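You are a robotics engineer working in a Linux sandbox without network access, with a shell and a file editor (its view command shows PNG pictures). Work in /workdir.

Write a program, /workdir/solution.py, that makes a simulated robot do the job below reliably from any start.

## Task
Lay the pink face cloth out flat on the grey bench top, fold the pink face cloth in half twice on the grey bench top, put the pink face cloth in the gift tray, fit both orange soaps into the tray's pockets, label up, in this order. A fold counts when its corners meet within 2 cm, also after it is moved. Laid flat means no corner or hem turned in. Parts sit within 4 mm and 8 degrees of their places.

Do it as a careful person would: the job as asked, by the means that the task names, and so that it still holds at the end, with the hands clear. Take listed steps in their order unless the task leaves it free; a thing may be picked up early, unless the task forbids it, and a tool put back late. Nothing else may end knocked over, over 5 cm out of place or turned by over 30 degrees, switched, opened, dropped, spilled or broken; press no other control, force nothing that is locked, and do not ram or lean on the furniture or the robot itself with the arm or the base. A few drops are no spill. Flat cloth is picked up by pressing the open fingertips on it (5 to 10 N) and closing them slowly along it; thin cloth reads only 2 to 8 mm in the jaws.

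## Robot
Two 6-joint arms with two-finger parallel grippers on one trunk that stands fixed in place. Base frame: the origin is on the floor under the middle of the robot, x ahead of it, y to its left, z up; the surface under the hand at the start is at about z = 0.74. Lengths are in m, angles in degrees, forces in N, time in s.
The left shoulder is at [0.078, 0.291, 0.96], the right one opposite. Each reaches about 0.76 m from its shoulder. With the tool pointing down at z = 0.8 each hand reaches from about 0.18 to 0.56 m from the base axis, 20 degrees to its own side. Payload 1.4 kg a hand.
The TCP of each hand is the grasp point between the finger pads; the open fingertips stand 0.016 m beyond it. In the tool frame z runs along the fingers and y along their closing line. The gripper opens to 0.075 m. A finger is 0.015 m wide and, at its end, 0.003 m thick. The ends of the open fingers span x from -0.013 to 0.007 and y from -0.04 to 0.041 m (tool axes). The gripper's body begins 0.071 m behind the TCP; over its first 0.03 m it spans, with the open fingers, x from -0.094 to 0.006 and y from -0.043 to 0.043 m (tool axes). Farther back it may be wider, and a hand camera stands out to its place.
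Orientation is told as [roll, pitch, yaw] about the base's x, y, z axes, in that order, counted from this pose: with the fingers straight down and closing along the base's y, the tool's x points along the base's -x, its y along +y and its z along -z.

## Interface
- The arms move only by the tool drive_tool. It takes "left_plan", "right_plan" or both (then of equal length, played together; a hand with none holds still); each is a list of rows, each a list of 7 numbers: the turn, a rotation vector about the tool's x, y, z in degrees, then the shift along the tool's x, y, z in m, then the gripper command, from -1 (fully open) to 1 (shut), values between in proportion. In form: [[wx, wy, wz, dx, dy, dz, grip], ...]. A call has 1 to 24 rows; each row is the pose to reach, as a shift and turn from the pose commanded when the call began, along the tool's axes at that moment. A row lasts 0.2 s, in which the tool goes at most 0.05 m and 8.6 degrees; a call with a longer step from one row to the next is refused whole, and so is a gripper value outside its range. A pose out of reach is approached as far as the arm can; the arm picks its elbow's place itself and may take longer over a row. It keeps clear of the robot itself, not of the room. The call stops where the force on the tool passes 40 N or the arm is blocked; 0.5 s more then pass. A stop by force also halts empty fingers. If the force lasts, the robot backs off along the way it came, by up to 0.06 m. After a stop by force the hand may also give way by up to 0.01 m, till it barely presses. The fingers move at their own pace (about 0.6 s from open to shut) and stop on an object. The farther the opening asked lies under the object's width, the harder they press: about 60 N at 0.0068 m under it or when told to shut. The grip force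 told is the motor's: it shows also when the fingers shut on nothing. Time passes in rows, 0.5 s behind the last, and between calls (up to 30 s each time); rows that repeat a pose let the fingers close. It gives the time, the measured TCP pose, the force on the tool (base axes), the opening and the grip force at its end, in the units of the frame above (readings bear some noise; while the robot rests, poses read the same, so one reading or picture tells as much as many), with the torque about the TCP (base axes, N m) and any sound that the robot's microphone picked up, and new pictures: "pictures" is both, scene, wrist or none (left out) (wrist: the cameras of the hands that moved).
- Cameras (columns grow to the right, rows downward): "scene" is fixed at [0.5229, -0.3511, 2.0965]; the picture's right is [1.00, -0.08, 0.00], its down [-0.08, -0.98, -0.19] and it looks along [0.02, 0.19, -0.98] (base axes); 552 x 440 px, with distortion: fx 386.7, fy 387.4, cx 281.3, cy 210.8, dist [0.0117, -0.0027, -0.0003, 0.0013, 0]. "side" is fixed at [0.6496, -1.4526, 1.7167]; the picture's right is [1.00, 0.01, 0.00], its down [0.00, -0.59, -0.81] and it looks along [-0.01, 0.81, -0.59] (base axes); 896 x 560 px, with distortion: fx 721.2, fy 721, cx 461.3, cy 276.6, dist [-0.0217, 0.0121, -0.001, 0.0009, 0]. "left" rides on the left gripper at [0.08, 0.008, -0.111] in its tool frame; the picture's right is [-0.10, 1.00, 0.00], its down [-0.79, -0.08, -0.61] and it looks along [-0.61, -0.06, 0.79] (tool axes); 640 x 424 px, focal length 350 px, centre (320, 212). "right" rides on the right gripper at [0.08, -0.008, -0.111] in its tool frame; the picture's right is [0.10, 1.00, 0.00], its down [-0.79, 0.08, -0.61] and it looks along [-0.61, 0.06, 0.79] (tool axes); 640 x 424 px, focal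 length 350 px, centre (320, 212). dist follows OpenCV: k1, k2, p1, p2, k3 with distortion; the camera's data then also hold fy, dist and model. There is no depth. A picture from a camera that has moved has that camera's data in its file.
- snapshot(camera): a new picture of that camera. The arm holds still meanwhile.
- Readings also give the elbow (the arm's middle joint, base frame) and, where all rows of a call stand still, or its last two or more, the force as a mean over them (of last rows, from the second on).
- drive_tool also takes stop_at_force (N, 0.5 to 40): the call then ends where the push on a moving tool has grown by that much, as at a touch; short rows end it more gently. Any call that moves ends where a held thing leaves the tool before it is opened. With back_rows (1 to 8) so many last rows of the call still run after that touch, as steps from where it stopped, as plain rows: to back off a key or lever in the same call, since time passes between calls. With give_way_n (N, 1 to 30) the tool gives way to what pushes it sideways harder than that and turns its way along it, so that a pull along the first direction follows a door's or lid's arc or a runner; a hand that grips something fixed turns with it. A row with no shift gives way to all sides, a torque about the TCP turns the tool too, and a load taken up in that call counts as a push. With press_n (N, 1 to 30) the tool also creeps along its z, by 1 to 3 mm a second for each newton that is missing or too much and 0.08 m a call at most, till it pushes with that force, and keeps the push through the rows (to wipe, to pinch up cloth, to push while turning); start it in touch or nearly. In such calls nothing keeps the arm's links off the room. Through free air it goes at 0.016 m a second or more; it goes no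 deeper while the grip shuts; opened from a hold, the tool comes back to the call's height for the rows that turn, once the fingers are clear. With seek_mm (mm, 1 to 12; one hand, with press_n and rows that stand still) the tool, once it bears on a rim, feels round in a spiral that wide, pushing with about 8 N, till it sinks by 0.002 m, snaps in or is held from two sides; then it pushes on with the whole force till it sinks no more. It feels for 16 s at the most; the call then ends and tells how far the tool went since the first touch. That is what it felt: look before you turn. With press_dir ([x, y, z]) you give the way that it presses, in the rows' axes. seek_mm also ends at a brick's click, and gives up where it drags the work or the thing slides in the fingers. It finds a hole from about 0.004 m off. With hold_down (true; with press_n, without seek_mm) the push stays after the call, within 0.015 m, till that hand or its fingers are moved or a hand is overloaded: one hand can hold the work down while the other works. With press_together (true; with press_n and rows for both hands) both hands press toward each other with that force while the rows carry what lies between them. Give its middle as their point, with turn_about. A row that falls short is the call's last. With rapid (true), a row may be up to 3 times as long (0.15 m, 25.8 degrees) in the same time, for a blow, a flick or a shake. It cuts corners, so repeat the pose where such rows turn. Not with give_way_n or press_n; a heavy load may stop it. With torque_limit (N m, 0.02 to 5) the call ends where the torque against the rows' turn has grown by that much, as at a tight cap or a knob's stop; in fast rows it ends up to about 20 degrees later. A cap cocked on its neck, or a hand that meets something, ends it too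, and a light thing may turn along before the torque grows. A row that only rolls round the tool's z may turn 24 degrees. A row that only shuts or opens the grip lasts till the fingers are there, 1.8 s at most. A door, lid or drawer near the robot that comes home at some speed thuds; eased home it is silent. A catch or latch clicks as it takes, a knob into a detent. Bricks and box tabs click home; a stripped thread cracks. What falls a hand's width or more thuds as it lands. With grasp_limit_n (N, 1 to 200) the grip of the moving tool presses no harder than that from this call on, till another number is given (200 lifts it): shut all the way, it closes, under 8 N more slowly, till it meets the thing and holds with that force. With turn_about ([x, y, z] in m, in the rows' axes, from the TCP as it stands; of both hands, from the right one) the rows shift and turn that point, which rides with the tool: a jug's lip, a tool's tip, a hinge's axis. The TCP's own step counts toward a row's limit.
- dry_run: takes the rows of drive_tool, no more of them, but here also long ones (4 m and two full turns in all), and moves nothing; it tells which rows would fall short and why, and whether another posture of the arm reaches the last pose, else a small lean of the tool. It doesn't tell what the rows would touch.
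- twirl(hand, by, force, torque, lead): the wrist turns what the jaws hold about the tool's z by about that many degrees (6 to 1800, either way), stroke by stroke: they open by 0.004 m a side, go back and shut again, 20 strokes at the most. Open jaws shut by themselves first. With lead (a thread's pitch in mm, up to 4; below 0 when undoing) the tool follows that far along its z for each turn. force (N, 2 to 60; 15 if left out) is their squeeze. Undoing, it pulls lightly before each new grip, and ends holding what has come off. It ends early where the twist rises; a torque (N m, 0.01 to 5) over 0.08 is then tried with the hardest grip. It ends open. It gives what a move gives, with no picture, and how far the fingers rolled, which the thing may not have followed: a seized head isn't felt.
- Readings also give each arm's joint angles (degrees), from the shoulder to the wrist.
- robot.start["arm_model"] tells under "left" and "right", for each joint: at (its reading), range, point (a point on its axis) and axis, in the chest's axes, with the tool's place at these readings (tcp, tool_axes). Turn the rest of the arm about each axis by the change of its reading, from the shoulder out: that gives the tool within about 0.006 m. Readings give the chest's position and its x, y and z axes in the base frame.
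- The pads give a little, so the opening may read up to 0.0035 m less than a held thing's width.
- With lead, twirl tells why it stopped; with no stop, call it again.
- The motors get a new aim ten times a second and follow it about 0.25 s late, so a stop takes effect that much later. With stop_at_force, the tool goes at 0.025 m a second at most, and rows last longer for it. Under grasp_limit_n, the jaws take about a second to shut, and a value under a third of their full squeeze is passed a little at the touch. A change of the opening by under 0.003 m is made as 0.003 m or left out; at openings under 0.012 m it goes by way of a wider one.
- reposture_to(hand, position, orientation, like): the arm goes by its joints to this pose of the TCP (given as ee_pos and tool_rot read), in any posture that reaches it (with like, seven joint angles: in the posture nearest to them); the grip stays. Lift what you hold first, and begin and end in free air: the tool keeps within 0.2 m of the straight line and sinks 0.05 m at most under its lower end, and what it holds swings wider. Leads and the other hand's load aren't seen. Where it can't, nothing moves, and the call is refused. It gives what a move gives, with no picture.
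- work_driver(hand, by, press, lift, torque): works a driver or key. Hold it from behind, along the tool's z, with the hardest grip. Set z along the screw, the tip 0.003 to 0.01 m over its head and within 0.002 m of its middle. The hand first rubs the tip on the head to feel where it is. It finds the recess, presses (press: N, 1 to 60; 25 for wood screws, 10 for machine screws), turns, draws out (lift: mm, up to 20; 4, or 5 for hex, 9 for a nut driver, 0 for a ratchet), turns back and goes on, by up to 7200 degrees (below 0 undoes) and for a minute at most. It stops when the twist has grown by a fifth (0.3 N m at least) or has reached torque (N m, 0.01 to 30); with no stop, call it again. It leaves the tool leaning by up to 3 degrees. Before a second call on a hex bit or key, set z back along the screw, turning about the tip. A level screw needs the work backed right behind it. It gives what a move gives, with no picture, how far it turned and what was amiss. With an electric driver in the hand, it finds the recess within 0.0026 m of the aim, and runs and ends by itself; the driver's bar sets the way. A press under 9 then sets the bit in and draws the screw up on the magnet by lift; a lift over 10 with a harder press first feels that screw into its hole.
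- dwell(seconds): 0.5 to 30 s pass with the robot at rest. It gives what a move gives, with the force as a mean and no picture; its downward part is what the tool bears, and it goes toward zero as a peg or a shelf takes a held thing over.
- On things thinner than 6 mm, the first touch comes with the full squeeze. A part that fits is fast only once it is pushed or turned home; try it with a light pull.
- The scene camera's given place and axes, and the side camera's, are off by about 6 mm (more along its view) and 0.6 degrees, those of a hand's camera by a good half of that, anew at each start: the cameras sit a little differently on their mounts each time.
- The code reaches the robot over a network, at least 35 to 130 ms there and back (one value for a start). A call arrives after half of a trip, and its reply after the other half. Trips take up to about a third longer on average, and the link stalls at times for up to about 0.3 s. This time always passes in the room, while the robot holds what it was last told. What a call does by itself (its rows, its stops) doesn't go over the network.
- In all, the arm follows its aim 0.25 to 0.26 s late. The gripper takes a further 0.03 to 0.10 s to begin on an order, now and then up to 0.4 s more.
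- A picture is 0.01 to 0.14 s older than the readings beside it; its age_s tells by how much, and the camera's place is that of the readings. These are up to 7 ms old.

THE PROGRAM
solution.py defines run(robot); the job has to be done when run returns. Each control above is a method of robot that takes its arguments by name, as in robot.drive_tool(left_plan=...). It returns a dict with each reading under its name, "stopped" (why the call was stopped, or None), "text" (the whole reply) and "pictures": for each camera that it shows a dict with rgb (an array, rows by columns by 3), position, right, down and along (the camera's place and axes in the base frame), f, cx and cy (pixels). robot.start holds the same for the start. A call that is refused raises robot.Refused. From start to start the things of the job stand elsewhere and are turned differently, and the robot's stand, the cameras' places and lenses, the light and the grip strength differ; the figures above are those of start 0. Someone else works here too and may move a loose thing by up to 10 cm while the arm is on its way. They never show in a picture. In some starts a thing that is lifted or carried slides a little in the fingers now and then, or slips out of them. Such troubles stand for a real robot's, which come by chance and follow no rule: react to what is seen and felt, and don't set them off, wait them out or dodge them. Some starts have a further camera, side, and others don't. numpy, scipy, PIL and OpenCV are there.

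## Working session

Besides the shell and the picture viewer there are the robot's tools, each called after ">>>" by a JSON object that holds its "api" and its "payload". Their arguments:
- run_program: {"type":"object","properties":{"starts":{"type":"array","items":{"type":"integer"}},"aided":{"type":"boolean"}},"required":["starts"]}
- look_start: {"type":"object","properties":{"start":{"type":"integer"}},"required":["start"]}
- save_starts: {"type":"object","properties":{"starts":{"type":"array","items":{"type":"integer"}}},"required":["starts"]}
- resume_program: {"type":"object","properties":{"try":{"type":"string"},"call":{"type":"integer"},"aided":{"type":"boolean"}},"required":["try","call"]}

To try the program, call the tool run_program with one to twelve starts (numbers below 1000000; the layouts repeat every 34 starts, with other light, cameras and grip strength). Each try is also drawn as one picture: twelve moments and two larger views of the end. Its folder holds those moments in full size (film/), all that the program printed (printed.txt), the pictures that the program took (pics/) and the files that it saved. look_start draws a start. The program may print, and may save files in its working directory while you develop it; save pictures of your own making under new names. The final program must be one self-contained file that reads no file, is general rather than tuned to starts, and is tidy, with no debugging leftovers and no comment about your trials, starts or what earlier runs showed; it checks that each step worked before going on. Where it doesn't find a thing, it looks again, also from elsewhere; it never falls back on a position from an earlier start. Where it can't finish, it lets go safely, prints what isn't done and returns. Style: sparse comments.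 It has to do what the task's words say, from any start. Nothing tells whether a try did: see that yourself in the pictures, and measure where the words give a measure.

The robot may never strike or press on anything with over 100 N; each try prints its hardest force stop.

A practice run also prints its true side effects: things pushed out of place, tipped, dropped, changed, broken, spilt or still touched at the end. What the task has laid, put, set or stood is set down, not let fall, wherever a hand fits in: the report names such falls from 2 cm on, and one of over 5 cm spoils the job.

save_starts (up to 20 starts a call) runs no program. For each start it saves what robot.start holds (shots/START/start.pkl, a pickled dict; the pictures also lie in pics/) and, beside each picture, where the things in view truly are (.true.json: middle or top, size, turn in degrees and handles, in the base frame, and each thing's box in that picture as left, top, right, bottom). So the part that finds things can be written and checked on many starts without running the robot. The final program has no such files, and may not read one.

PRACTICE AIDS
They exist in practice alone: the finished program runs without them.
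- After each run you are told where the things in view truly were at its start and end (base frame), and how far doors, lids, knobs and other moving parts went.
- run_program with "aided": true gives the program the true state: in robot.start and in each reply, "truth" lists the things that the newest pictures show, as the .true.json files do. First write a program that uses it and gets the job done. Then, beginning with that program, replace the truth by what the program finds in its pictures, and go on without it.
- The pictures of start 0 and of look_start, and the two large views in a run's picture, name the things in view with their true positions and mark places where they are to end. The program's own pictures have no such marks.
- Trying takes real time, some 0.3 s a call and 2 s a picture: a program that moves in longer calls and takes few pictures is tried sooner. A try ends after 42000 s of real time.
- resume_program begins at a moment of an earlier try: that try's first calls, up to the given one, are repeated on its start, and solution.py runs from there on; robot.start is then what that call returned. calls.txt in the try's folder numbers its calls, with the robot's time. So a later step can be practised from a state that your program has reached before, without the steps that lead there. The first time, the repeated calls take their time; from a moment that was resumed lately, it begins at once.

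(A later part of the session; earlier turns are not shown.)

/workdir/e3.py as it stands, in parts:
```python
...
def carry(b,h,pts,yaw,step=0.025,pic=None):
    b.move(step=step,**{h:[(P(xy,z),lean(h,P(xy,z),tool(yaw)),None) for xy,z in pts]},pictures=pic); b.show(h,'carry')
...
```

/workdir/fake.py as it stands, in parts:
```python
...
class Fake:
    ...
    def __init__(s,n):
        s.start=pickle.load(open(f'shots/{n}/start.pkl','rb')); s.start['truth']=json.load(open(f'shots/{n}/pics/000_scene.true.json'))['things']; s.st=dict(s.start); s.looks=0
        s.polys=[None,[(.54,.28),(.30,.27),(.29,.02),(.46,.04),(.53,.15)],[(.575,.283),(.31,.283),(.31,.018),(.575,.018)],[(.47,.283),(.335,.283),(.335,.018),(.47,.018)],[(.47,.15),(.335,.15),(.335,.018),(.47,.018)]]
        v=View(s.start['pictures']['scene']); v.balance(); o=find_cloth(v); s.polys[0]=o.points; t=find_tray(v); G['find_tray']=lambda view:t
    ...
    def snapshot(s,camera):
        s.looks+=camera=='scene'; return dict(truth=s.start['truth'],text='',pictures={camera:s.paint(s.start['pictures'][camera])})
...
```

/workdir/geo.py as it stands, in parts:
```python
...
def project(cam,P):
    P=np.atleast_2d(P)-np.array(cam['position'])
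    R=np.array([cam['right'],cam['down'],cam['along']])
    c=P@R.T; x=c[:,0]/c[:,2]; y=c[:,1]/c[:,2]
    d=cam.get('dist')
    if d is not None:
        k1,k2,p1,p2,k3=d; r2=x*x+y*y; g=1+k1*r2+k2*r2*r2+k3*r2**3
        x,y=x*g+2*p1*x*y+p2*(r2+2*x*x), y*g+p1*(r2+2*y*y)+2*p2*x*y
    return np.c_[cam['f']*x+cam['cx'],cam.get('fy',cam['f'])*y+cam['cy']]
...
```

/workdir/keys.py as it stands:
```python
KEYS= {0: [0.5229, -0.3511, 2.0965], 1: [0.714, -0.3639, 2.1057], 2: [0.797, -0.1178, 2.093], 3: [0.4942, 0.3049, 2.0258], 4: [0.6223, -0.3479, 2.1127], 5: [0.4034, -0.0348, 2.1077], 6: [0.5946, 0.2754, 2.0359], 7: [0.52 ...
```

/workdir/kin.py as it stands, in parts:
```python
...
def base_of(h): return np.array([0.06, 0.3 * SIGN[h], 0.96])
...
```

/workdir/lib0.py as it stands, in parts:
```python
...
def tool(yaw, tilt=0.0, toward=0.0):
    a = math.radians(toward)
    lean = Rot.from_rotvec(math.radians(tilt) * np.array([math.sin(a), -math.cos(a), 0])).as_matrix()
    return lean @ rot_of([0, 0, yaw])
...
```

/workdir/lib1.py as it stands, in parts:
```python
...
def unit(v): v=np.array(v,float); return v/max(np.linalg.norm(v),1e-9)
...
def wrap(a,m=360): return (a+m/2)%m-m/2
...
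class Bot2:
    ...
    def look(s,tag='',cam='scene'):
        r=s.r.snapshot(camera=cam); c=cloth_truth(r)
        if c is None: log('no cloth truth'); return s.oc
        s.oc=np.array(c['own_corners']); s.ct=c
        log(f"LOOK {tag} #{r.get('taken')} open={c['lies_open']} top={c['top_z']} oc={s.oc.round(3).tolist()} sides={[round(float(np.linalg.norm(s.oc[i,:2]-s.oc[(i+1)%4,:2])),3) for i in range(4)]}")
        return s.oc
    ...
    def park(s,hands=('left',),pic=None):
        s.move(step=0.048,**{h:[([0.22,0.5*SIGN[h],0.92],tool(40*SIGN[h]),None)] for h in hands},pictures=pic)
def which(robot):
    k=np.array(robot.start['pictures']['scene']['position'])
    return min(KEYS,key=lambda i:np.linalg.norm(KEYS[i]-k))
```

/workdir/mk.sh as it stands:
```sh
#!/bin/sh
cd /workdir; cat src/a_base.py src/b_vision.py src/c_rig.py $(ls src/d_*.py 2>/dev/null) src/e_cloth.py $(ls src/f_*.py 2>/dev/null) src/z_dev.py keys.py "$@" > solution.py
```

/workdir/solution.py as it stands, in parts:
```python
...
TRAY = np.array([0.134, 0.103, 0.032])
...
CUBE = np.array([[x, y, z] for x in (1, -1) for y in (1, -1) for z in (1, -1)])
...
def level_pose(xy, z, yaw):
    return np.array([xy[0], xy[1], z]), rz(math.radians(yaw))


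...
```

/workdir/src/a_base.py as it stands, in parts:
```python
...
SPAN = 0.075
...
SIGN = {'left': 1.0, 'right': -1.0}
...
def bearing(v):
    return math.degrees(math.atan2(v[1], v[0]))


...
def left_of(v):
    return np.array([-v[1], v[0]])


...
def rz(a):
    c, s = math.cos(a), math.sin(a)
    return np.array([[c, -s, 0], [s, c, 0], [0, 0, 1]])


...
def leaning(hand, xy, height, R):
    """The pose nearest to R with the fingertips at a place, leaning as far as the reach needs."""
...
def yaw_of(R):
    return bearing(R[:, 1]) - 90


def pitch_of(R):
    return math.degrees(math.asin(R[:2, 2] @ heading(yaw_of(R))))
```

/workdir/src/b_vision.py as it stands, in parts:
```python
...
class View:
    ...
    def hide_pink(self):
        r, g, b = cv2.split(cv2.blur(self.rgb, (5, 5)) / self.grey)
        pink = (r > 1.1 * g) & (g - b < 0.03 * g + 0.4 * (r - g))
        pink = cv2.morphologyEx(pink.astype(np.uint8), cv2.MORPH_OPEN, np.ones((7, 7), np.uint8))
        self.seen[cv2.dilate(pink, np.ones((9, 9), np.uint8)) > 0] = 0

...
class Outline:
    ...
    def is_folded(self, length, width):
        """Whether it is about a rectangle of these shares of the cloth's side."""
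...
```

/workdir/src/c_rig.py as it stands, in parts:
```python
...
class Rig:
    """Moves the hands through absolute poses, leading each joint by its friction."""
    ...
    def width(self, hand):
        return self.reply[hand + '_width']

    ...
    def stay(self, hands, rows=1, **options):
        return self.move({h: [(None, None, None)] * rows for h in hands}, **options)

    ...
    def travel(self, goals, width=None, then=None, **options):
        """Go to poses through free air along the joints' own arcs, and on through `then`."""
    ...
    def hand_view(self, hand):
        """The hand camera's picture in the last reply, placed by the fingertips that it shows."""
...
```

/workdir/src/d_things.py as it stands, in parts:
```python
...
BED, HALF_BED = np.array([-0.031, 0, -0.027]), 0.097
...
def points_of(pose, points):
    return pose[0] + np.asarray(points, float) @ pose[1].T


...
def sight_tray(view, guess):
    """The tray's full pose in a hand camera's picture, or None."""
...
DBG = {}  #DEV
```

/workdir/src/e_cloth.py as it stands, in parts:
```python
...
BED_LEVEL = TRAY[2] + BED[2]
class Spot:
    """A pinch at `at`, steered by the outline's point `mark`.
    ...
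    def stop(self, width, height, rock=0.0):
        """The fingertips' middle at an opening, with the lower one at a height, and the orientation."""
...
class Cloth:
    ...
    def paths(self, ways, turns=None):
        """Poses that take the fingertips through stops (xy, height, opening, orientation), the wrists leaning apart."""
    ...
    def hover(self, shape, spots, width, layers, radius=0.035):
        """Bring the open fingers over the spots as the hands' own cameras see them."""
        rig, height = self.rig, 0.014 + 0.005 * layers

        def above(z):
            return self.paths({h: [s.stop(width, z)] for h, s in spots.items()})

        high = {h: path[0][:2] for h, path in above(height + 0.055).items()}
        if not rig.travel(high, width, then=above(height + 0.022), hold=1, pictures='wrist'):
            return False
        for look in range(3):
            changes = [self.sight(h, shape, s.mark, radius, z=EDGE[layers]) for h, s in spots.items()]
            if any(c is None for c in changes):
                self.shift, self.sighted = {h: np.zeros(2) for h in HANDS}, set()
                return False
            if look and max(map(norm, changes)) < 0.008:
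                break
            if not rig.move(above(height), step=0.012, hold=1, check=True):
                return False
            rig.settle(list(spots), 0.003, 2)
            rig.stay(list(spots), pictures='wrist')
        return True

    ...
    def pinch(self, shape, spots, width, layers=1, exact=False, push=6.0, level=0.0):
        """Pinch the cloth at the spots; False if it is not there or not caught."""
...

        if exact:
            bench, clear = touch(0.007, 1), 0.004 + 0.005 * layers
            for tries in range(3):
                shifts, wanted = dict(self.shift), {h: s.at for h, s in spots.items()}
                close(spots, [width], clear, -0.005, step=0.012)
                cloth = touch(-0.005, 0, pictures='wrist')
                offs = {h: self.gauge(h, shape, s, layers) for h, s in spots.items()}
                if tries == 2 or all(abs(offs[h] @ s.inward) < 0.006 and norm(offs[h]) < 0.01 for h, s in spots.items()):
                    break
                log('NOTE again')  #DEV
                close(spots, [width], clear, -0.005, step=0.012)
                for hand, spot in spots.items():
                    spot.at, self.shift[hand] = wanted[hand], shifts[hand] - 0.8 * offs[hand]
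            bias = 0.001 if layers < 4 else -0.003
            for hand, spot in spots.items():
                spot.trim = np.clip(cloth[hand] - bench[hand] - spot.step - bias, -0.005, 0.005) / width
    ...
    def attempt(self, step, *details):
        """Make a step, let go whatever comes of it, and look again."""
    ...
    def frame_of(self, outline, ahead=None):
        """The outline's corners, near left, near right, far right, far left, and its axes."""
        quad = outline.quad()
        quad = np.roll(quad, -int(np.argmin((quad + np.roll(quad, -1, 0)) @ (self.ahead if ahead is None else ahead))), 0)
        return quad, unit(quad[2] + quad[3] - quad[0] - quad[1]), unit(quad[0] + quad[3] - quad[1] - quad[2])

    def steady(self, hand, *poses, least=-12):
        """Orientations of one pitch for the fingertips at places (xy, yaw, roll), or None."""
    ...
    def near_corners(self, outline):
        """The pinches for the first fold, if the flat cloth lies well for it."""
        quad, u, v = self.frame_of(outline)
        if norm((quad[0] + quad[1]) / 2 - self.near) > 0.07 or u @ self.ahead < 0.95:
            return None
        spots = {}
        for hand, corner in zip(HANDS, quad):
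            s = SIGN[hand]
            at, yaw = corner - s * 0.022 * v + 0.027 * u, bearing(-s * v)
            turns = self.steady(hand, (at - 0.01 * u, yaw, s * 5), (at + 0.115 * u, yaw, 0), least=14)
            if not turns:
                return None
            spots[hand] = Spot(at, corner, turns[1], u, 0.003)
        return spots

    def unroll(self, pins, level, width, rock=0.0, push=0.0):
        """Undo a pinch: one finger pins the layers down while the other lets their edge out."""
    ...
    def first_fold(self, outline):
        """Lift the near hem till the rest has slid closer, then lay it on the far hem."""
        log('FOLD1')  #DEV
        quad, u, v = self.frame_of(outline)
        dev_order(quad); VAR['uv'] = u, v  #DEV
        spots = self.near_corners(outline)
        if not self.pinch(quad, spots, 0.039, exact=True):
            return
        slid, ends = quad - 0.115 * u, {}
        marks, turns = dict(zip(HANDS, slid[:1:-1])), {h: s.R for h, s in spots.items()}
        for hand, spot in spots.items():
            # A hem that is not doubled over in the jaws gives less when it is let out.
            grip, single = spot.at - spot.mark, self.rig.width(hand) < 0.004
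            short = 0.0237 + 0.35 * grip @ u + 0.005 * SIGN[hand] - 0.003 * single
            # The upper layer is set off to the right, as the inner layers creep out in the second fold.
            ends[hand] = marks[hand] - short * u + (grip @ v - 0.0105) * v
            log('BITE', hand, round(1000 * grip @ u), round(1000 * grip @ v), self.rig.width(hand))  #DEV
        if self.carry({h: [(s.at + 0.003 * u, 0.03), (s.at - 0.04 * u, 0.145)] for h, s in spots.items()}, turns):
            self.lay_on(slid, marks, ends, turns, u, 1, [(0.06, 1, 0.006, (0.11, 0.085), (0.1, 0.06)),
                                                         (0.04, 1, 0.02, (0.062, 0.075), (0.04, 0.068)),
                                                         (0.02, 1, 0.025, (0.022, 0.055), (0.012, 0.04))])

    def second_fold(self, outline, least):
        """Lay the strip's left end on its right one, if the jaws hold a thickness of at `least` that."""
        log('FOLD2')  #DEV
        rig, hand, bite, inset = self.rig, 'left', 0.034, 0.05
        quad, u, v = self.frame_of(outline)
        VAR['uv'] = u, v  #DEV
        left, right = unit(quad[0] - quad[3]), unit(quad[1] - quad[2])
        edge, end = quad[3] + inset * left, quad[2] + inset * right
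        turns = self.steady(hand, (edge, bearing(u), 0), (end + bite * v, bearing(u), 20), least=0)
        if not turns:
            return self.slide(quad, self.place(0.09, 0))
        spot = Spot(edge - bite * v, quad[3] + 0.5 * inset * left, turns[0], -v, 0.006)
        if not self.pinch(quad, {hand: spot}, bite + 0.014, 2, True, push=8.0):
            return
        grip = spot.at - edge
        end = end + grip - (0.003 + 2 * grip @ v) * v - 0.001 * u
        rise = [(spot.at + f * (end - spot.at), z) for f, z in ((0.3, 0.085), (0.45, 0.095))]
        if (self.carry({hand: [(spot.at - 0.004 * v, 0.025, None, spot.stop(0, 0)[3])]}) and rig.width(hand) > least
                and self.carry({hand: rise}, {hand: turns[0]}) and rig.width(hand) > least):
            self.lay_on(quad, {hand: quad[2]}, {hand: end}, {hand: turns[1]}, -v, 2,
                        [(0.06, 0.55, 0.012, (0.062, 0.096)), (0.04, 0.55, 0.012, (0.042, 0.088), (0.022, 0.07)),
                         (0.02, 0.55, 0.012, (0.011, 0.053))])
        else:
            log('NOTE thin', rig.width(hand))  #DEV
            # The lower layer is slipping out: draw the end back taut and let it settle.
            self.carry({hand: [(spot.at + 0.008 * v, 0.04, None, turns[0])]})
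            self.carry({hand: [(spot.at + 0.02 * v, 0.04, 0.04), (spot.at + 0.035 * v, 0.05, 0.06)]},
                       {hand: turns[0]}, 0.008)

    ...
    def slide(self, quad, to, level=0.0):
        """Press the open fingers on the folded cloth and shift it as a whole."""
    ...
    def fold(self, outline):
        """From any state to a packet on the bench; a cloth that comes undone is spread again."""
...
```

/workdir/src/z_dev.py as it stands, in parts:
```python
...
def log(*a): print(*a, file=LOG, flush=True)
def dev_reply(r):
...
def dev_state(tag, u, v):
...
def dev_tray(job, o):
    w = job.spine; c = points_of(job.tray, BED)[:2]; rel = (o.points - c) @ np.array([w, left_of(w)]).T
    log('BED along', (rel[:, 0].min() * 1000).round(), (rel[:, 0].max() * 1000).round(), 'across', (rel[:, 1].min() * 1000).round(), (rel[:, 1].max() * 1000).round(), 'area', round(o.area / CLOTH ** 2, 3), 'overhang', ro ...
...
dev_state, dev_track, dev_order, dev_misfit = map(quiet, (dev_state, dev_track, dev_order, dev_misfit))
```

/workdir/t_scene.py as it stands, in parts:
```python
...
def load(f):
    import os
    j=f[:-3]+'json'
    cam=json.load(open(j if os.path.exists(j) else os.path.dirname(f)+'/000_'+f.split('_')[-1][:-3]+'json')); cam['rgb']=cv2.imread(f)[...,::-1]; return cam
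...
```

```bash
cd /workdir && grep -n "down=\|unstep3\|def defaults" runs/028_start10/solution.py | cut -c1-600; tail -22 runs/028_start10/solution.py | cut -c1-420; for n in 2 3 4 5 8 9 10 12 19 22 26 33; do echo == $n; grep -h "^ST \(fold2\|held\|down\|low\|stow\|pinned\|un\)\|^GAPS" runs/028_start$n/log.txt | cut -c1-130; done
```

```text
1430:                    pin = Spot(end, None, rz(math.radians(bearing(trail) - bearing(v))) @ spot.R, trail, VAR['unstep3'])
1717:def defaults():
1721:               d3=0.046, step3=0.012, out3=35, back3=-0.005, s3=0.045, push3=8.0, down=[(0.06,0.15),(0.055,0.105),(0.035,0.07),(0.012,0.046),(0.002,0.032)], unstep3=0.006, low3=0.013)
def main(robot):
    dev_reply(robot.start); n=which(robot); i=STARTS.index(n) if n in STARTS else 0; defaults()
    V=dict(low1=[0,0.008][i%2]); VAR.update(V); log('VAR',V)
    rig=Rig(robot); job=Cloth(rig)
    for _ in range(2):
        VAR['pairs']=None
        o=job.spread(); q,u,v=job.frame_of(o)
        job.first_fold(o); o=job.look()
        if o.area<0.58*CLOTH**2: break
    else: return
    q,u,v=job.frame_of(o); dev_state('fold1',u,v)
    views(job,dict(left=(q[3],-v),right=(q[2],v)),u,v,'strip',(35,55)); rig.park(['right'])
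    for _ in range(2):
        job.second_fold(o); o=job.look(); dev_state('fold2',u,v)
        if o.area<0.34*CLOTH**2: break
    else: return
    q,u,v=job.frame_of(o)
    views(job,dict(right=(q[2],v)),u,v,'pack',(30,46,60))
    job.stow(o); o,_,w=after_stow(job); q=o.quad(); c=q[np.argmax(q@(-left_of(w)-w))]
    views(job,{'right':(c,w)},-left_of(w),w,'tray',(38,55))
    if i%3==1 or n==22: Soaps(rig).fill()
    rig.park()
== 2
ST fold2 B[-1, -7] C[-17, 2] D[36, 103] max=117 z [3, 14, 19, 3] A [450, -5] top 39 t=193
ST held B[-3, -2] C[-18, -9] D[53, 101] max=117 z [3, 10, 40, 3] A [444, 117] top 40 t=223
ST down B[-3, -4] C[-17, -13] D[37, 122] max=145 z [27, 41, 71, 32] A [644, -120] top 71 t=233
ST low B[-4, 1] C[-18, 2] D[38, 132] max=141 z [17, 26, 56, 31] A [643, -130] top 56 t=235
ST stow B-A[8, 5] C-D[-46, -153] z [8, 23, 37, 31] A [653, -150] D [682, 4] top 55 t=243
== 3
ST fold2 B-A[-6, -2] C-D[-52, -178] z [4, 14, 30, 3] A [486, -27] D [520, 159] top 35 t=264
ST fold2 B[-4, -4] C[-16, 2] D[31, 8] max=47 z [3, 11, 20, 7] A [482, -26] top 52 t=321
ST stow B[0, -6] C[-11, -12] D[13, 29] max=47 z [3, 11, 20, 7] A [314, 367] top 52 t=335
== 4
ST fold2 B[-11, -2] C[-12, 0] D[-2, 11] max=16 z [3, 12, 23, 24] A [501, -49] top 39 t=169
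ST held B[-12, 2] C[-2, -1] D[7, 11] max=21 z [3, 7, 34, 35] A [506, -5] top 41 t=208
ST down B[-2, 11] C[4, 10] D[16, 23] max=28 z [24, 32, 60, 58] A [348, 385] top 60 t=217
ST low B[-2, 13] C[4, 18] D[15, 28] max=32 z [24, 30, 57, 52] A [349, 384] top 58 t=218
ST stow B[5, 9] C[7, 7] D[17, 20] max=26 z [8, 15, 25, 26] A [350, 375] top 49 t=226
== 5
ST fold2 B[6, -2] C[13, 23] D[10, 41] max=43 z [3, 13, 18, 25] A [479, -91] top 41 t=198
ST held B[7, -2] C[15, 16] D[15, 33] max=36 z [5, 14, 28, 26] A [482, 0] top 48 t=228
ST down B[8, -1] C[18, 18] D[28, 130] max=133 z [30, 37, 48, 34] A [653, -54] top 69 t=237
ST low B[8, -1] C[17, 17] D[36, 127] max=132 z [31, 37, 48, 37] A [645, -53] top 60 t=238
ST stow B-A[9, -9] C-D[-16, -129] z [8, 24, 39, 38] A [659, -83] D [681, 72] top 54 t=246
== 8
ST fold2 B[-5, -8] C[-5, -7] D[-5, 7] max=15 z [3, 9, 19, 26] A [539, -53] top 37 t=188
ST held B[-6, 1] C[-3, -4] D[2, 4] max=9 z [3, 8, 14, 34] A [530, -50] top 42 t=210
ST down B[0, 5] C[3, 0] D[5, 8] max=10 z [28, 36, 45, 65] A [642, -195] top 65 t=220
ST low B[2, 11] C[6, 7] D[7, 19] max=20 z [25, 33, 41, 61] A [638, -202] top 61 t=222
ST stow B[2, 16] C[3, 10] D[5, 23] max=24 z [8, 16, 23, 28] A [642, -219] top 50 t=229
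== 9
ST fold2 B[5, -11] C[-10, -14] D[-25, 2] max=32 z [3, 11, 16, 26] A [426, 163] top 42 t=258
ST held B[5, -10] C[-6, -9] D[-15, -3] max=21 z [3, 3, 9, 40] A [382, 253] top 40 t=298
ST down B[61, -18] C[46, -20] D[36, -9] max=64 z [8, 33, 36, 65] A [389, 404] top 65 t=307
ST low B[69, -9] C[49, -16] D[40, 1] max=69 z [8, 35, 40, 69] A [389, 404] top 69 t=308
ST stow B[66, -19] C[57, -32] D[45, -18] max=68 z [7, 38, 35, 38] A [390, 403] top 48 t=317
== 10
ST fold2 B[3, -5] C[11, 3] D[-2, 14] max=20 z [3, 9, 22, 24] A [476, -41] top 41 t=200
ST held B[1, -5] C[18, -5] D[6, 2] max=19 z [3, 6, 28, 29] A [483, 19] top 45 t=236
ST down B[18, 7] C[28, 9] D[17, 17] max=30 z [28, 32, 57, 56] A [556, 272] top 60 t=246
ST low B[16, 8] C[26, 13] D[14, 21] max=30 z [24, 31, 56, 54] A [565, 268] top 60 t=247
ST stow B[7, 7] C[16, 7] D[8, 19] max=21 z [8, 20, 44, 45] A [576, 257] top 50 t=255
== 12
ST fold2 B[-27, -6] C[-3, 2] D[7, 10] max=38 z [3, 11, 9, 16] A [525, -76] top 35 t=222
ST held B[-19, 6] C[7, 4] D[12, -7] max=34 z [6, 20, 20, 46] A [515, -42] top 46 t=256
ST down B[-21, 9] C[5, 9] D[17, 6] max=37 z [27, 40, 42, 67] A [335, 329] top 67 t=266
ST low B[-20, 11] C[5, 10] D[17, 11] max=37 z [30, 40, 42, 68] A [334, 336] top 68 t=268
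ST stow B[-25, 4] C[1, 7] D[6, 17] max=34 z [38, 46, 41, 51] A [350, 288] top 62 t=275
== 19
ST fold2 B[-7, -6] C[-10, 4] D[-4, 23] max=30 z [3, 10, 19, 25] A [483, -23] top 39 t=200
ST held B[-6, -4] C[0, 6] D[6, 20] max=26 z [3, 5, 31, 31] A [482, 12] top 38 t=229
ST down B[7, 11] C[13, 23] D[20, 37] max=42 z [20, 29, 57, 57] A [610, -171] top 57 t=239
ST low B[7, 11] C[17, 28] D[24, 38] max=45 z [17, 28, 56, 52] A [601, -176] top 56 t=240
ST stow B[4, 13] C[2, 22] D[12, 40] max=42 z [8, 19, 34, 44] A [615, -188] top 50 t=247
== 22
ST fold2 B[-12, -5] C[-18, -4] D[-20, 7] max=21 z [3, 11, 17, 26] A [471, 2] top 41 t=327
ST held B[-10, 7] C[-10, 5] D[-13, 4] max=14 z [3, 8, 15, 38] A [460, 65] top 40 t=362
ST down B[0, 15] C[-2, 13] D[-4, 17] max=17 z [23, 31, 39, 65] A [672, -39] top 65 t=373
ST low B[6, 21] C[4, 22] D[3, 30] max=30 z [14, 26, 35, 59] A [661, -47] top 59 t=374
ST stow B[1, 14] C[-6, 8] D[-6, 18] max=19 z [8, 14, 18, 30] A [675, -55] top 47 t=382
== 26
== 33
ST fold2 B[-2, -2] C[8, 5] D[24, 24] max=36 z [3, 10, 14, 18] A [522, -32] top 37 t=342
ST held B[2, 1] C[17, -5] D[34, 11] max=35 z [3, 10, 26, 29] A [522, -69] top 39 t=363
ST down B[3, 4] C[16, 1] D[31, 14] max=34 z [21, 35, 56, 56] A [581, -21] top 61 t=373
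ST low B[3, 7] C[15, 5] D[32, 17] max=36 z [16, 31, 52, 51] A [580, -30] top 57 t=374
ST stow B[1, -6] C[11, -8] D[27, 7] max=29 z [8, 15, 28, 32] A [585, -34] top 51 t=381
```

```bash
cd /workdir && cp src/e_cloth.py v/e_cloth_041.py && python3 - <<'E'
import re,pickle
p='src/e_cloth.py'; s=open(p).read()
def rep(a,b):
    global s
    assert s.count(a)==1,(a,s.count(a)); s=s.replace(a,b)
rep("corner - s * 0.022 * v + 0.027 * u, bearing(-s * v)","corner - s * 0.022 * v + 0.036 * u, bearing(-s * v)")
rep("turns = self.steady(hand, (at - 0.01 * u, yaw, s * 5), (at + 0.115 * u, yaw, 0), least=14)","turns = self.steady(hand, (at - 0.019 * u, yaw, s * 5), (corner - s * 0.022 * v + 0.13 * u, yaw, 0), least=14)")
rep("self.pinch(quad, spots, 0.039, exact=True)","self.pinch(quad, spots, 0.048, exact=True)")
rep("abs(offs[h] @ s.inward) < 0.006","abs(offs[h] @ s.inward) < 0.005")
rep("""            # A hem that is not doubled over in the jaws gives less when it is let out.
            grip, single = spot.at - spot.mark, self.rig.width(hand) < 0.004
            short = 0.0237 + 0.35 * grip @ u + 0.005 * SIGN[hand] - 0.003 * single
""","""            grip, short = spot.at - spot.mark, 0.033 + 0.006 * SIGN[hand]
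""")
rep("self.rig, 'left', 0.034, 0.05","self.rig, 'left', 0.039, 0.05")
rep("(end + bite * v, bearing(u), 20), least=0)","(end + bite * v, bearing(u), 0), least=0)")
rep("* v - 0.001 * u\n","* v + 0.005 * u\n")
rep("""[(0.06, 0.55, 0.012, (0.062, 0.096)), (0.04, 0.55, 0.012, (0.042, 0.088), (0.022, 0.07)),
                         (0.02, 0.55, 0.012, (0.011, 0.053))])""","""[(0.06, 0.9, 0.012, (0.062, 0.096)), (0.04, 0.9, 0.018, (0.042, 0.088), (0.022, 0.07)),
                         (0.02, 0.9, 0.018, (0.011, 0.053))])""")
open(p,'w').write(s)
exec(open('keys.py').read())
for n in (36,38,39,44,53,63): KEYS[n]=[round(float(x),4) for x in pickle.load(open(f'shots/{n}/start.pkl','rb'))['pictures']['scene']['position']]
open('keys.py','w').write('KEYS= '+repr(KEYS)+'\n')
for n in (2,36,4,38,5,39): print(n,KEYS[n])
E
grep -n "FOLD2" -A30 src/e_cloth.py | head -40; cat r5.py | head -40; cat r7.py
```

```text
2 [0.797, -0.1178, 2.093]
36 [0.6998, -0.043, 2.1057]
4 [0.6223, -0.3479, 2.1127]
38 [0.4718, -0.3091, 2.1253]
5 [0.4034, -0.0348, 2.1077]
39 [0.506, 0.1843, 2.097]
467:        log('FOLD2')  #DEV
468-        rig, hand, bite, inset = self.rig, 'left', 0.039, 0.05
469-        quad, u, v = self.frame_of(outline)
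470-        VAR['uv'] = u, v  #DEV
471-        left, right = unit(quad[0] - quad[3]), unit(quad[1] - quad[2])
472-        edge, end = quad[3] + inset * left, quad[2] + inset * right
473-        turns = self.steady(hand, (edge, bearing(u), 0), (end + bite * v, bearing(u), 0), least=0)
474-        if not turns:
475-            return self.slide(quad, self.place(0.09, 0))
476-        spot = Spot(edge - bite * v, quad[3] + 0.5 * inset * left, turns[0], -v, 0.006)
477-        if not self.pinch(quad, {hand: spot}, bite + 0.014, 2, True, push=8.0):
478-            return
479-        grip = spot.at - edge
480-        end = end + grip - (0.003 + 2 * grip @ v) * v + 0.005 * u
481-        rise = [(spot.at + f * (end - spot.at), z) for f, z in ((0.3, 0.085), (0.45, 0.095))]
482-        if (self.carry({hand: [(spot.at - 0.004 * v, 0.025, None, spot.stop(0, 0)[3])]}) and rig.width(hand) > least
483-                and self.carry({hand: rise}, {hand: turns[0]}) and rig.width(hand) > least):
484-            self.lay_on(quad, {hand: quad[2]}, {hand: end}, {hand: turns[1]}, -v, 2,
485-                        [(0.06, 0.9, 0.012, (0.062, 0.096)), (0.04, 0.9, 0.018, (0.042, 0.088), (0.022, 0.07)),
486-                         (0.02, 0.9, 0.018, (0.011, 0.053))])
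487-        else:
488-            log('NOTE thin', rig.width(hand))  #DEV
489-            # The lower layer is slipping out: draw the end back taut and let it settle.
490-            self.carry({hand: [(spot.at + 0.008 * v, 0.04, None, turns[0])]})
491-            self.carry({hand: [(spot.at + 0.02 * v, 0.04, 0.04), (spot.at + 0.035 * v, 0.05, 0.06)]},
492-                       {hand: turns[0]}, 0.008)
493-
494-    # Stowing
495-
496-    def slide(self, quad, to, level=0.0):
497-        """Press the open fingers on the folded cloth and shift it as a whole."""
import re,glob,sys,numpy as np
n=lambda s:[np.array(eval(x),float) for x in re.findall(r'\[[^\[\]]*\]',s)]
r=lambda a:np.round(a).astype(int).tolist()
for d in sorted(sum([glob.glob(f'runs/{x}_start*') for x in sys.argv[1:]],[])):
    L=open(d+'/log.txt').read().split('\n')
    for i,l in enumerate(L):
        if l.startswith('ST fold2') and 'max' in l:
            j=max(k for k in range(i) if L[k].startswith('FOLD2'))
            seg=L[j:i+1]; tr=[n(s) for s in seg if s.startswith('TR lay')]
            if len(tr)<3: continue
            f=n(l); prev=[s for s in L[:j] if s.startswith('ST fold')][-1]; g=n(prev)
            si=[[np.array(list(map(float,x.split()))) for x in re.findall(r'\[([^\]]*)\]',s)] for s in seg if s.strip().startswith('sight') and 'None' not in s]
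            ga=[s.split()[2:] for s in seg if s.strip().startswith('gauge')]
            w=[float(re.search(r'w=([\d.]+)',s).group(1))*1000 for s in seg if s.strip().startswith('pinch')]
            pit=re.search(r'rot=\[([^\]]*)\]',[s for s in seg if s.strip().startswith('pinch')][-1]).group(1)
            print(d[5:].ljust(12),'pre',r(g[0]),r(g[1]),'FIN',*[r(x) for x in f[:3]],'| D-A',*[r((t[2]-t[6])[:2]) for t in tr],'D-tip',r(tr[2][2]-tr[2][0]),'Amv',r((tr[2][6]-tr[0][6])[:2]),'sights',*[r(s[0]) for s in si[-4:]],ga[-1],w,pit)
import re,glob,sys,numpy as np
rows=[]
for d in sorted(sum([glob.glob(f'runs/{x}_start*') for x in sys.argv[1:]],[])):
    L=open(d+'/log.txt').read().split('\n')
    for j,l in enumerate(L):
        if l.startswith('FOLD2'):
            i=min([k for k in range(j,len(L)) if L[k].startswith('ST fold2')]+[len(L)]); seg=L[j:i+1]
            prev=[s for s in L[:j] if s.startswith('ST fold')][-1]
            ga=[s for s in seg if s.strip().startswith('gauge')]; lv=[s for s in seg if 'LEVEL' in s]
            if not lv: continue
            W=[round(float(re.search(r'w=([\d.]+)',s).group(1))*1000,1) for s in seg if s.strip().startswith(('pinch','regrip','carry'))][:4]
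            p=[s for s in seg if s.strip().startswith('pinch')][0]
            rows.append((W[1],d[5:].ljust(12),W,ga[-1].split(' l ')[1],lv[0].split('layers=2')[1],re.search(r'e=.*F=\[[^\]]*\]',p).group(0),prev.split('C-D')[1].split(' A ')[0]))
for r in sorted(rows): print(*r[1:])
```

```bash
cd /workdir && cat > src/x30.py <<'E'
STARTS=[4,29,2,10,19,5,38,63,36,44,53,39]
MID=[(0.06,0.15),(0.055,0.105),(0.035,0.068),(0.014,0.042),(0.003,0.028),(0,0.022)]
DMID=[(0.11,0.19),(0.1,0.14),(0.065,0.1),(0.035,0.066),(0.015,0.04),(0.004,0.026),(0,0.021)]
DTAUT=[(0.125,0.19),(0.12,0.14),(0.095,0.095),(0.065,0.06),(0.04,0.036),(0.018,0.023),(0,0.02)]
KINDS=dict(
  Em=dict(kind='E',s3=0.045,bite=0.044,path=MID),
  Ec=dict(kind='E',s3=0.026,bite=0.046,path=MID),
  Dm=dict(kind='D',bite=0.054,path=DMID),
  Dt=dict(kind='D',bite=0.054,path=DTAUT),
  R=dict(kind='R',bite=0.064,path=[(0.1,0.18),(0.095,0.125),(0.065,0.088),(0.038,0.056),(0.015,0.032),(0,0.018)]))
def defaults():
    VAR.update(cap=330, attempts=6, soap_attempts=4)
def peek(rig,tag,u,v,hands=()):
    dev_reply(rig.robot.snapshot(camera='left')); dev_state(tag,u,v)
def trial(self, outline, K, to_tray):
    rig, hand, kind, bite = self.rig, 'right', K['kind'], K['bite']
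    quad,u,v=self.frame_of(outline,self.spine); corner,mid=quad[1],quad.mean(0)
    if kind=='E': inward=u; at=corner+K['s3']*unit(quad[0]-corner)+bite*u; mark=corner+min(0.03,K['s3']*0.7)*v; bias=0.01
    else: inward=unit(u+v); at=corner+bite*inward; mark=corner; bias=0.012*(kind=='D')
    def landing(bed,turn,at):
        Q=rz(math.radians(bed[1]+turn-bearing(u)))
        return bed[0]+Q[:2,:2]@(at-mid+bias*inward), Q
    bed_of=lambda tray:(points_of(tray,BED)[:2],bearing(tray[1][:,0]))
    bed=bed_of(self.tray) if to_tray else (np.array([0.385,self.near[1]-0.1]),90)
    plans=[]
    for turn in (0,90,180,270) if to_tray else (0,):
        end,Q=landing(bed,turn,at); trail=Q[:2,:2]@inward; azimuth=bearing(end-base_of(hand)[:2])
        for yaw in ([bearing(inward),bearing(inward)+180] if kind=='R' else [bearing(inward)-90]):
            final=yaw+bearing(Q[:,0])
            if abs(wrap(final-azimuth))>100: continue
            if kind=='R': poses=[(at,yaw,0)]; more=[(end,final,0)]
            else: poses=[(at-0.025*inward,yaw,8),(at,yaw,40)]; more=[(end,final,35),(end+K['path'][0][0]*trail,final,40),(end-0.025*trail,final,10)]
            both=self.steady(hand,*poses,*more,least=-12 if kind=='R' else -4); turns=both or self.steady(hand,*poses,least=-4)
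            if turns:
                pitch=pitch_of(turns[0])
                if kind=='R' and abs(pitch)>10: continue
                plans.append((abs(pitch)+50*(not both)+0.2*abs(wrap(final-yaw))+15*(kind=='R' and abs(wrap(yaw-bearing(inward)))>90),tool(yaw,pitch),turn))
    log('  plans',[(round(c),round(yaw_of(R)),round(pitch_of(R)),t) for c,R,t in plans])
    if not plans:
        VAR['slid']=True
        return self.slide(quad,np.array([0.36,self.near[1]-0.115]))
    _,R,turn=min(plans,key=lambda p:p[0]); level=BED_LEVEL*to_tray
    spot=Spot(at,mid,R) if kind=='R' else Spot(at,mark,R,inward,0.012)
    seen=None
    if to_tray:
        end,Q=landing(bed,turn,at); Rq=Q@(R if kind=='R' else Spot(at,None,R,inward,0.008).stop(0,0)[3])
        rig.travel({hand:self.paths({hand:[(end+0.02*Q[:2,:2]@inward,0.1,None,Rq)]})[hand][0][:2]},0.06,hold=1,pictures='wrist')
        shift,view=np.r_[self.shift[hand],0],rig.hand_view(hand); view.hide_pink()
        seen=sight_tray(view,(self.tray[0]+shift,self.tray[1]))
        log('  tray',None if seen is None else (seen[0]-self.tray[0]-shift)*1000); DBG.clear()
    rig.travel({'left':leaning('left',(0.45,self.near[1]+0.17),0.05,tool(-90,35))})
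    def go(xy,R,stops,**o): return self.carry({hand:[(xy,*s) for s in stops]},{hand:R},o.pop('step',0.01),**o)
    if kind=='R':
        if not self.hover(outline.points,{hand:spot},SPAN,4,0.06): return log('NOTE no hover')
        go(at,R,[(0.014,)]); go(at,R,[(0.012,)],push=9.0,hold=2)
        go(at,R,[(0.012,w) for w in np.linspace(SPAN,0.012,15)],push=9.0,hold=3,pictures='wrist',grasp_limit_n=20)
        self.floor[hand]=0
    else:
        if not self.pinch(quad,{hand:spot},min(bite+0.018,0.073),4,True,8.0): return log('NOTE no pinch')
        rig.stay([hand],pictures='wrist')
    peek(rig,'held',u,v)
    if rig.width(hand)<0.006:
        log('NOTE thin',rig.width(hand))
        return None if kind=='R' else self.unroll({hand:spot},0.013,bite+0.012)
    if seen is not None: bed=bed_of((seen[0]-np.r_[self.shift[hand],0],seen[1]))
    xy,Q=landing(bed,turn,spot.at); trail=Q[:2,:2]@inward; u2,v2=Q[:2,:2]@u,Q[:2,:2]@v
    end=Spot(xy,None,Q@R) if kind=='R' else Spot(xy,None,Q@R,trail,0.008,spot.trim)
    def down(*stops,**o):
        return self.carry({hand:[(xy+x*trail,self.floor[hand]+level+z,None,end.stop(0,0,0.004*(z>0.03))[3]) for x,z in stops]},**o)
    path=K['path']; top=path[0][1]; k=top/0.15
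    ok=self.carry({hand:[(spot.at+x*k*inward,z) for x,z in ((0.005,0.045),(0.025,0.095*k),(0.03,top))]},{hand:spot.stop(0,0)[3]})
    ok=ok and down(path[0],step=0.025,hold=1,pictures='wrist'); peek(rig,'over',u2,v2)
    ok=ok and down(*path[1:4],step=0.012,pictures='wrist'); peek(rig,'mid',u2,v2)
    ok=ok and down(*path[4:],step=0.01,hold=1,pictures='wrist'); peek(rig,'down',u2,v2)
    self.spine=u2
    if not ok: log('NOTE lost')
    elif kind=='R':
        z=0.012+level
        go(xy,end.R,[(z,)],push=5.0,hold=1)
        go(xy,end.R,[(z,w) for w in np.linspace(rig.width(hand),SPAN,12)],push=5.0,hold=2,pictures='wrist',grasp_limit_n=200)
        go(xy,end.R,[(z+0.018,),(0.07,)],hold=1,pictures='wrist'); peek(rig,'free',u2,v2)
        go(xy,end.R,[(0.07,0.014)],hold=2); go(xy,end.R,[(z+0.004,)]); go(xy,end.R,[(z,)],push=4.0,hold=1)
        go(xy,end.R,[(z,w) for w in np.linspace(0.014,SPAN,8)],push=4.0,hold=2)
        go(xy,end.R,[(z+0.018,),(0.07,)],hold=1,pictures='wrist'); peek(rig,'free2',u2,v2)
    else:
        self.unroll({hand:end},0.013+level,min(bite+0.012,0.07))
        rig.stay([hand],pictures='wrist'); peek(rig,'free',u2,v2)
def run(robot):
    try: main(robot)
    except Exception: log('  | EXC',traceback.format_exc()[-600:])
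def main(robot):
    dev_reply(robot.start); n=which(robot); i=STARTS.index(n) if n in STARTS else 0; defaults()
    rig=Rig(robot); job=Cloth(rig); order=['Dm','Ec','R','Dt','Em']
    o=job.fold(job.look()); k=i
    for _ in range(7):
        last=NOW[0]>262 or _==6; name=order[k%5]
        if NOW[0]>305: break
        log('STOW',name,'tray' if last else 'bench'); VAR['slid']=False
        o=job.attempt(trial,job,o,KINDS[name],last)
        dev_state('slid' if VAR['slid'] else 'stow',job.spine,left_of(job.spine))
        if VAR['slid']: continue
        if last: dev_tray(job,o); break
        k+=1+(i//5==1)+2*(i//5==2)
        if not o.is_folded(0.5,0.5): log('NOTE unfolded'); break
    rig.park()
E
./mk.sh src/x30.py; for n in 4 29 2 10 19; do W=0.0104 SEQ="[2,3,4,4]" python3 fake.py $n; grep EXC -A12 log.txt; grep "^STOW\|plans\|NOTE\|SLIDE" log.txt | tr '\n' ' '; echo; done
```

```text
4 351.1999999999999
NOTE again STOW Dm bench   plans [(18, 45, 18, 0)] NOTE again NOTE again STOW Ec bench   plans [(6, 0, 6, 0)] NOTE again STOW R bench   plans [(4, -225, 4, 0), (15, -45, 0, 0)] STOW Dt bench   plans [(18, 45, 18, 0)] NOTE again NOTE again STOW Em tray   plans [(18, 0, 2, 90), (4, 0, 2, 180), (72, 0, 2, 270)] NOTE again 
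29 256.2000000000002
NOTE again STOW Ec bench   plans [(8, -1, 8, 0)] NOTE again STOW R bench   plans [] SLIDE [0.405 0.083] [0.36  0.035] STOW R bench   plans [] SLIDE [0.405 0.083] [0.36  0.035] STOW R bench   plans [] SLIDE [0.405 0.083] [0.36  0.035] STOW R bench   plans [] SLIDE [0.405 0.083] [0.36  0.035] STOW R bench   plans [] SLIDE [0.405 0.083] [0.36  0.035] STOW R tray   plans [] SLIDE [0.405 0.083] [0.36  0.035] 
2 227.19999999999996
NOTE again STOW R bench   plans [] SLIDE [0.401 0.083] [0.36  0.035] STOW R bench   plans [] SLIDE [0.401 0.083] [0.36  0.035] STOW R bench   plans [] SLIDE [0.401 0.083] [0.36  0.035] STOW R bench   plans [] SLIDE [0.401 0.083] [0.36  0.035] STOW R bench   plans [] SLIDE [0.401 0.083] [0.36  0.035] STOW R bench   plans [] SLIDE [0.401 0.083] [0.36  0.035] STOW R tray   plans [] SLIDE [0.401 0.083] [0.36  0.035] 
10 336.6000000000002
NOTE again STOW Dt bench   plans [(18, 45, 18, 0)] NOTE again NOTE again STOW Em bench   plans [(0, 0, 0, 0)] NOTE again STOW Dm bench   plans [(14, 45, 14, 0)] NOTE again NOTE again STOW Ec bench   plans [(4, 0, 4, 0)] NOTE again STOW R tray   plans [(30, -225, 2, 90), (10, -225, 0, 180)] 
19 350.99999999999994
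NOTE again STOW Em bench   plans [(4, 0, 4, 0)] NOTE again STOW Dm bench   plans [(14, 45, 14, 0)] NOTE again NOTE again STOW Ec bench   plans [(4, 0, 4, 0)] NOTE again STOW R bench   plans [(2, -225, 2, 0), (15, -45, 0, 0)] STOW Dt tray   plans [(22, 45, 18, 0), (40, 45, 18, 270)] NOTE again NOTE again 
```

```bash
cd /workdir && python3 - <<'E'
import pickle,numpy as np
G={}; exec(open('solution.py').read(),G); globals().update({k:v for k,v in G.items() if not k.startswith('__')})
import json
for n in range(34):
    T={t['name']:t for t in json.load(open(f'shots/{n}/pics/000_scene.true.json'))['things']}
    t=T['wooden gift tray']; tray=level_pose(t['centre'],0.772,t['yaw']); P=points_of(tray,CUBE*TRAY); k=P[:,1].argmax()
    others=[(m[:12],np.round(x['centre'][:2],2).tolist()) for m,x in T.items() if 'centre' in x and x['centre'][1]>-0.12 and 'cloth' not in m and 'tray' not in m and 'bench' not in m]
    print(n,np.round(t['centre'][:2],2),round(t['yaw']),'maxy',P[k,:2].round(2),others)
E
```

```text
0 [ 0.52 -0.18] 151 maxy [ 0.45 -0.03] []
1 [ 0.41 -0.32] -84 maxy [ 0.49 -0.17] []
2 [ 0.54 -0.2 ] 169 maxy [ 0.43 -0.07] []
3 [ 0.48 -0.21] -136 maxy [ 0.5  -0.04] []
4 [ 0.44 -0.24] -79 maxy [ 0.52 -0.09] []
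5 [ 0.55 -0.22] -109 maxy [ 0.49 -0.05] []
6 [ 0.46 -0.26] -167 maxy [ 0.57 -0.13] []
7 [ 0.5  -0.31] -116 maxy [ 0.47 -0.14] []
8 [ 0.45 -0.33] 159 maxy [ 0.36 -0.19] []
9 [ 0.53 -0.08] -146 maxy [0.58 0.08] []
10 [ 0.53 -0.2 ] -140 maxy [ 0.57 -0.04] []
11 [ 0.5  -0.32] -78 maxy [ 0.57 -0.17] []
12 [ 0.43 -0.24] -77 maxy [ 0.5  -0.09] []
13 [ 0.53 -0.18] -79 maxy [ 0.6  -0.03] []
14 [ 0.58 -0.39] 135 maxy [ 0.56 -0.22] []
15 [ 0.45 -0.14] -107 maxy [0.39 0.01] []
16 [ 0.5  -0.45] -158 maxy [ 0.59 -0.31] []
17 [ 0.51 -0.35] -177 maxy [ 0.64 -0.24] []
18 [0.61 0.13] -43 maxy [0.58 0.3 ] [('lemongrass g', [0.48, -0.02])]
19 [ 0.49 -0.25] 72 maxy [ 0.43 -0.09] []
20 [ 0.47 -0.3 ] -90 maxy [ 0.58 -0.16] []
21 [ 0.5  -0.31] -108 maxy [ 0.44 -0.15] []
22 [ 0.46 -0.32] 144 maxy [ 0.41 -0.16] []
23 [ 0.52 -0.39] -137 maxy [ 0.55 -0.22] []
24 [ 0.49 -0.13] -164 maxy [0.59 0.01] []
25 [ 0.46 -0.25] -176 maxy [ 0.59 -0.13] []
26 [ 0.42 -0.36] 76 maxy [ 0.35 -0.21] []
27 [ 0.46 -0.27] -113 maxy [ 0.42 -0.11] []
28 [ 0.56 -0.23] 106 maxy [ 0.62 -0.07] []
29 [ 0.42 -0.44] 90 maxy [ 0.32 -0.3 ] []
30 [ 0.45 -0.37] 103 maxy [ 0.52 -0.22] []
31 [ 0.46 -0.14] -106 maxy [0.4  0.02] []
32 [ 0.48 -0.24] 162 maxy [ 0.39 -0.1 ] []
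33 [ 0.44 -0.27] -119 maxy [ 0.42 -0.11] []
```

```bash
cd /workdir && python3 - <<'E'
p='src/x30.py'; s=open(p).read()
s=s.replace("np.array([0.385,self.near[1]-0.1])","np.array([0.35,self.near[1]-0.09])").replace("np.array([0.36,self.near[1]-0.115])","np.array([0.345,self.near[1]-0.09])")
s=s.replace("if kind=='R' and abs(pitch)>10: continue","if kind!='E' and not self.steady(hand,*poses,least=-4) is None and abs(pitch_of(self.steady(hand,*poses,least=-4)[0]))>(8 if VAR.get('slides',0)<2 else 30): continue")
s=s.replace("VAR['slid']=True\n","VAR['slid']=True; VAR['slides']=VAR.get('slides',0)+1\n")
s=s.replace("(0.45,self.near[1]+0.17)","(0.42,self.near[1]+0.15)")
open(p,'w').write(s)
E
./mk.sh src/x30.py; sed -i 's/\[(.47,.15),(.335,.15),(.335,.018),(.47,.018)\]\]/[(.47,.15),(.335,.15),(.335,.018),(.47,.018)],[(.415,.128),(.28,.128),(.28,-.008),(.415,-.008)]]/' fake.py; for n in 4 29 2 10 19 5; do W=0.0104 SEQ="[2,3,4,5,5]" python3 fake.py $n; grep EXC -A12 log.txt; grep "^STOW\|plans\|NOTE [^a]\|SLIDE" log.txt | tr '\n' ' '; echo; done
```

```text
4 349.1999999999999
STOW Dm bench   plans [] SLIDE [0.4   0.086] [0.345 0.06 ] STOW Dm bench   plans [(6, 45, 6, 0)] STOW Ec bench   plans [(0, 0, 0, 0)] STOW R bench   plans [(0, -225, 0, 0), (15, -45, 0, 0)] STOW Dt bench   plans [(4, 45, 4, 0)] STOW Em tray   plans [(16, 0, 0, 90), (2, 0, 0, 180), (70, 0, 0, 270)] 
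29 332.6000000000001
STOW Ec bench   plans [(8, -1, 8, 0)] STOW R bench   plans [(0, -225, 0, 0), (15, -45, 0, 0)] STOW Dt bench   plans [(4, 45, 4, 0)] STOW Em bench   plans [(0, 0, 0, 0)] STOW Dm tray   plans [(52, 45, 2, 0), (20, 45, 2, 270)] 
2 355.5999999999999
STOW R bench   plans [] SLIDE [0.401 0.083] [0.345 0.06 ] STOW R bench   plans [(0, -225, 0, 0), (15, -45, 0, 0)] STOW Dt bench   plans [(4, 45, 4, 0)] STOW Em bench   plans [(0, 0, 0, 0)] STOW Dm bench   plans [(2, 45, 2, 0)] STOW Ec tray   plans [(66, 0, 0, 0), (20, 0, 18, 270)] 
10 334.6000000000002
STOW Dt bench   plans [] SLIDE [0.402 0.082] [0.345 0.074] STOW Dt bench   plans [(6, 45, 6, 0)] STOW Em bench   plans [(0, 0, 0, 0)] STOW Dm bench   plans [(2, 45, 2, 0)] STOW Ec bench   plans [(0, 0, 0, 0)] STOW R tray   plans [(55, -45, 14, 0), (30, -225, 2, 90), (10, -225, 0, 180), (39, -45, 16, 270)] 
19 331.2
STOW Em bench   plans [(4, 0, 4, 0)] STOW Dm bench   plans [(0, 45, 0, 0)] STOW Ec bench   plans [(0, 0, 0, 0)] STOW R bench   plans [(0, -225, 0, 0), (15, -45, 0, 0)] STOW Dt tray   plans [(16, 45, 12, 0), (26, 45, 4, 270)] 
5 351.79999999999995
STOW Dm bench   plans [] SLIDE [0.404 0.086] [0.345 0.06 ] STOW Dm bench   plans [(6, 45, 6, 0)] STOW R bench   plans [(0, -225, 0, 0), (15, -45, 0, 0)] STOW Em bench   plans [(0, 0, 0, 0)] STOW Ec bench   plans [(0, 0, 0, 0)] STOW Dt tray   plans [(24, 45, 2, 90), (30, 45, 26, 180)] 
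```

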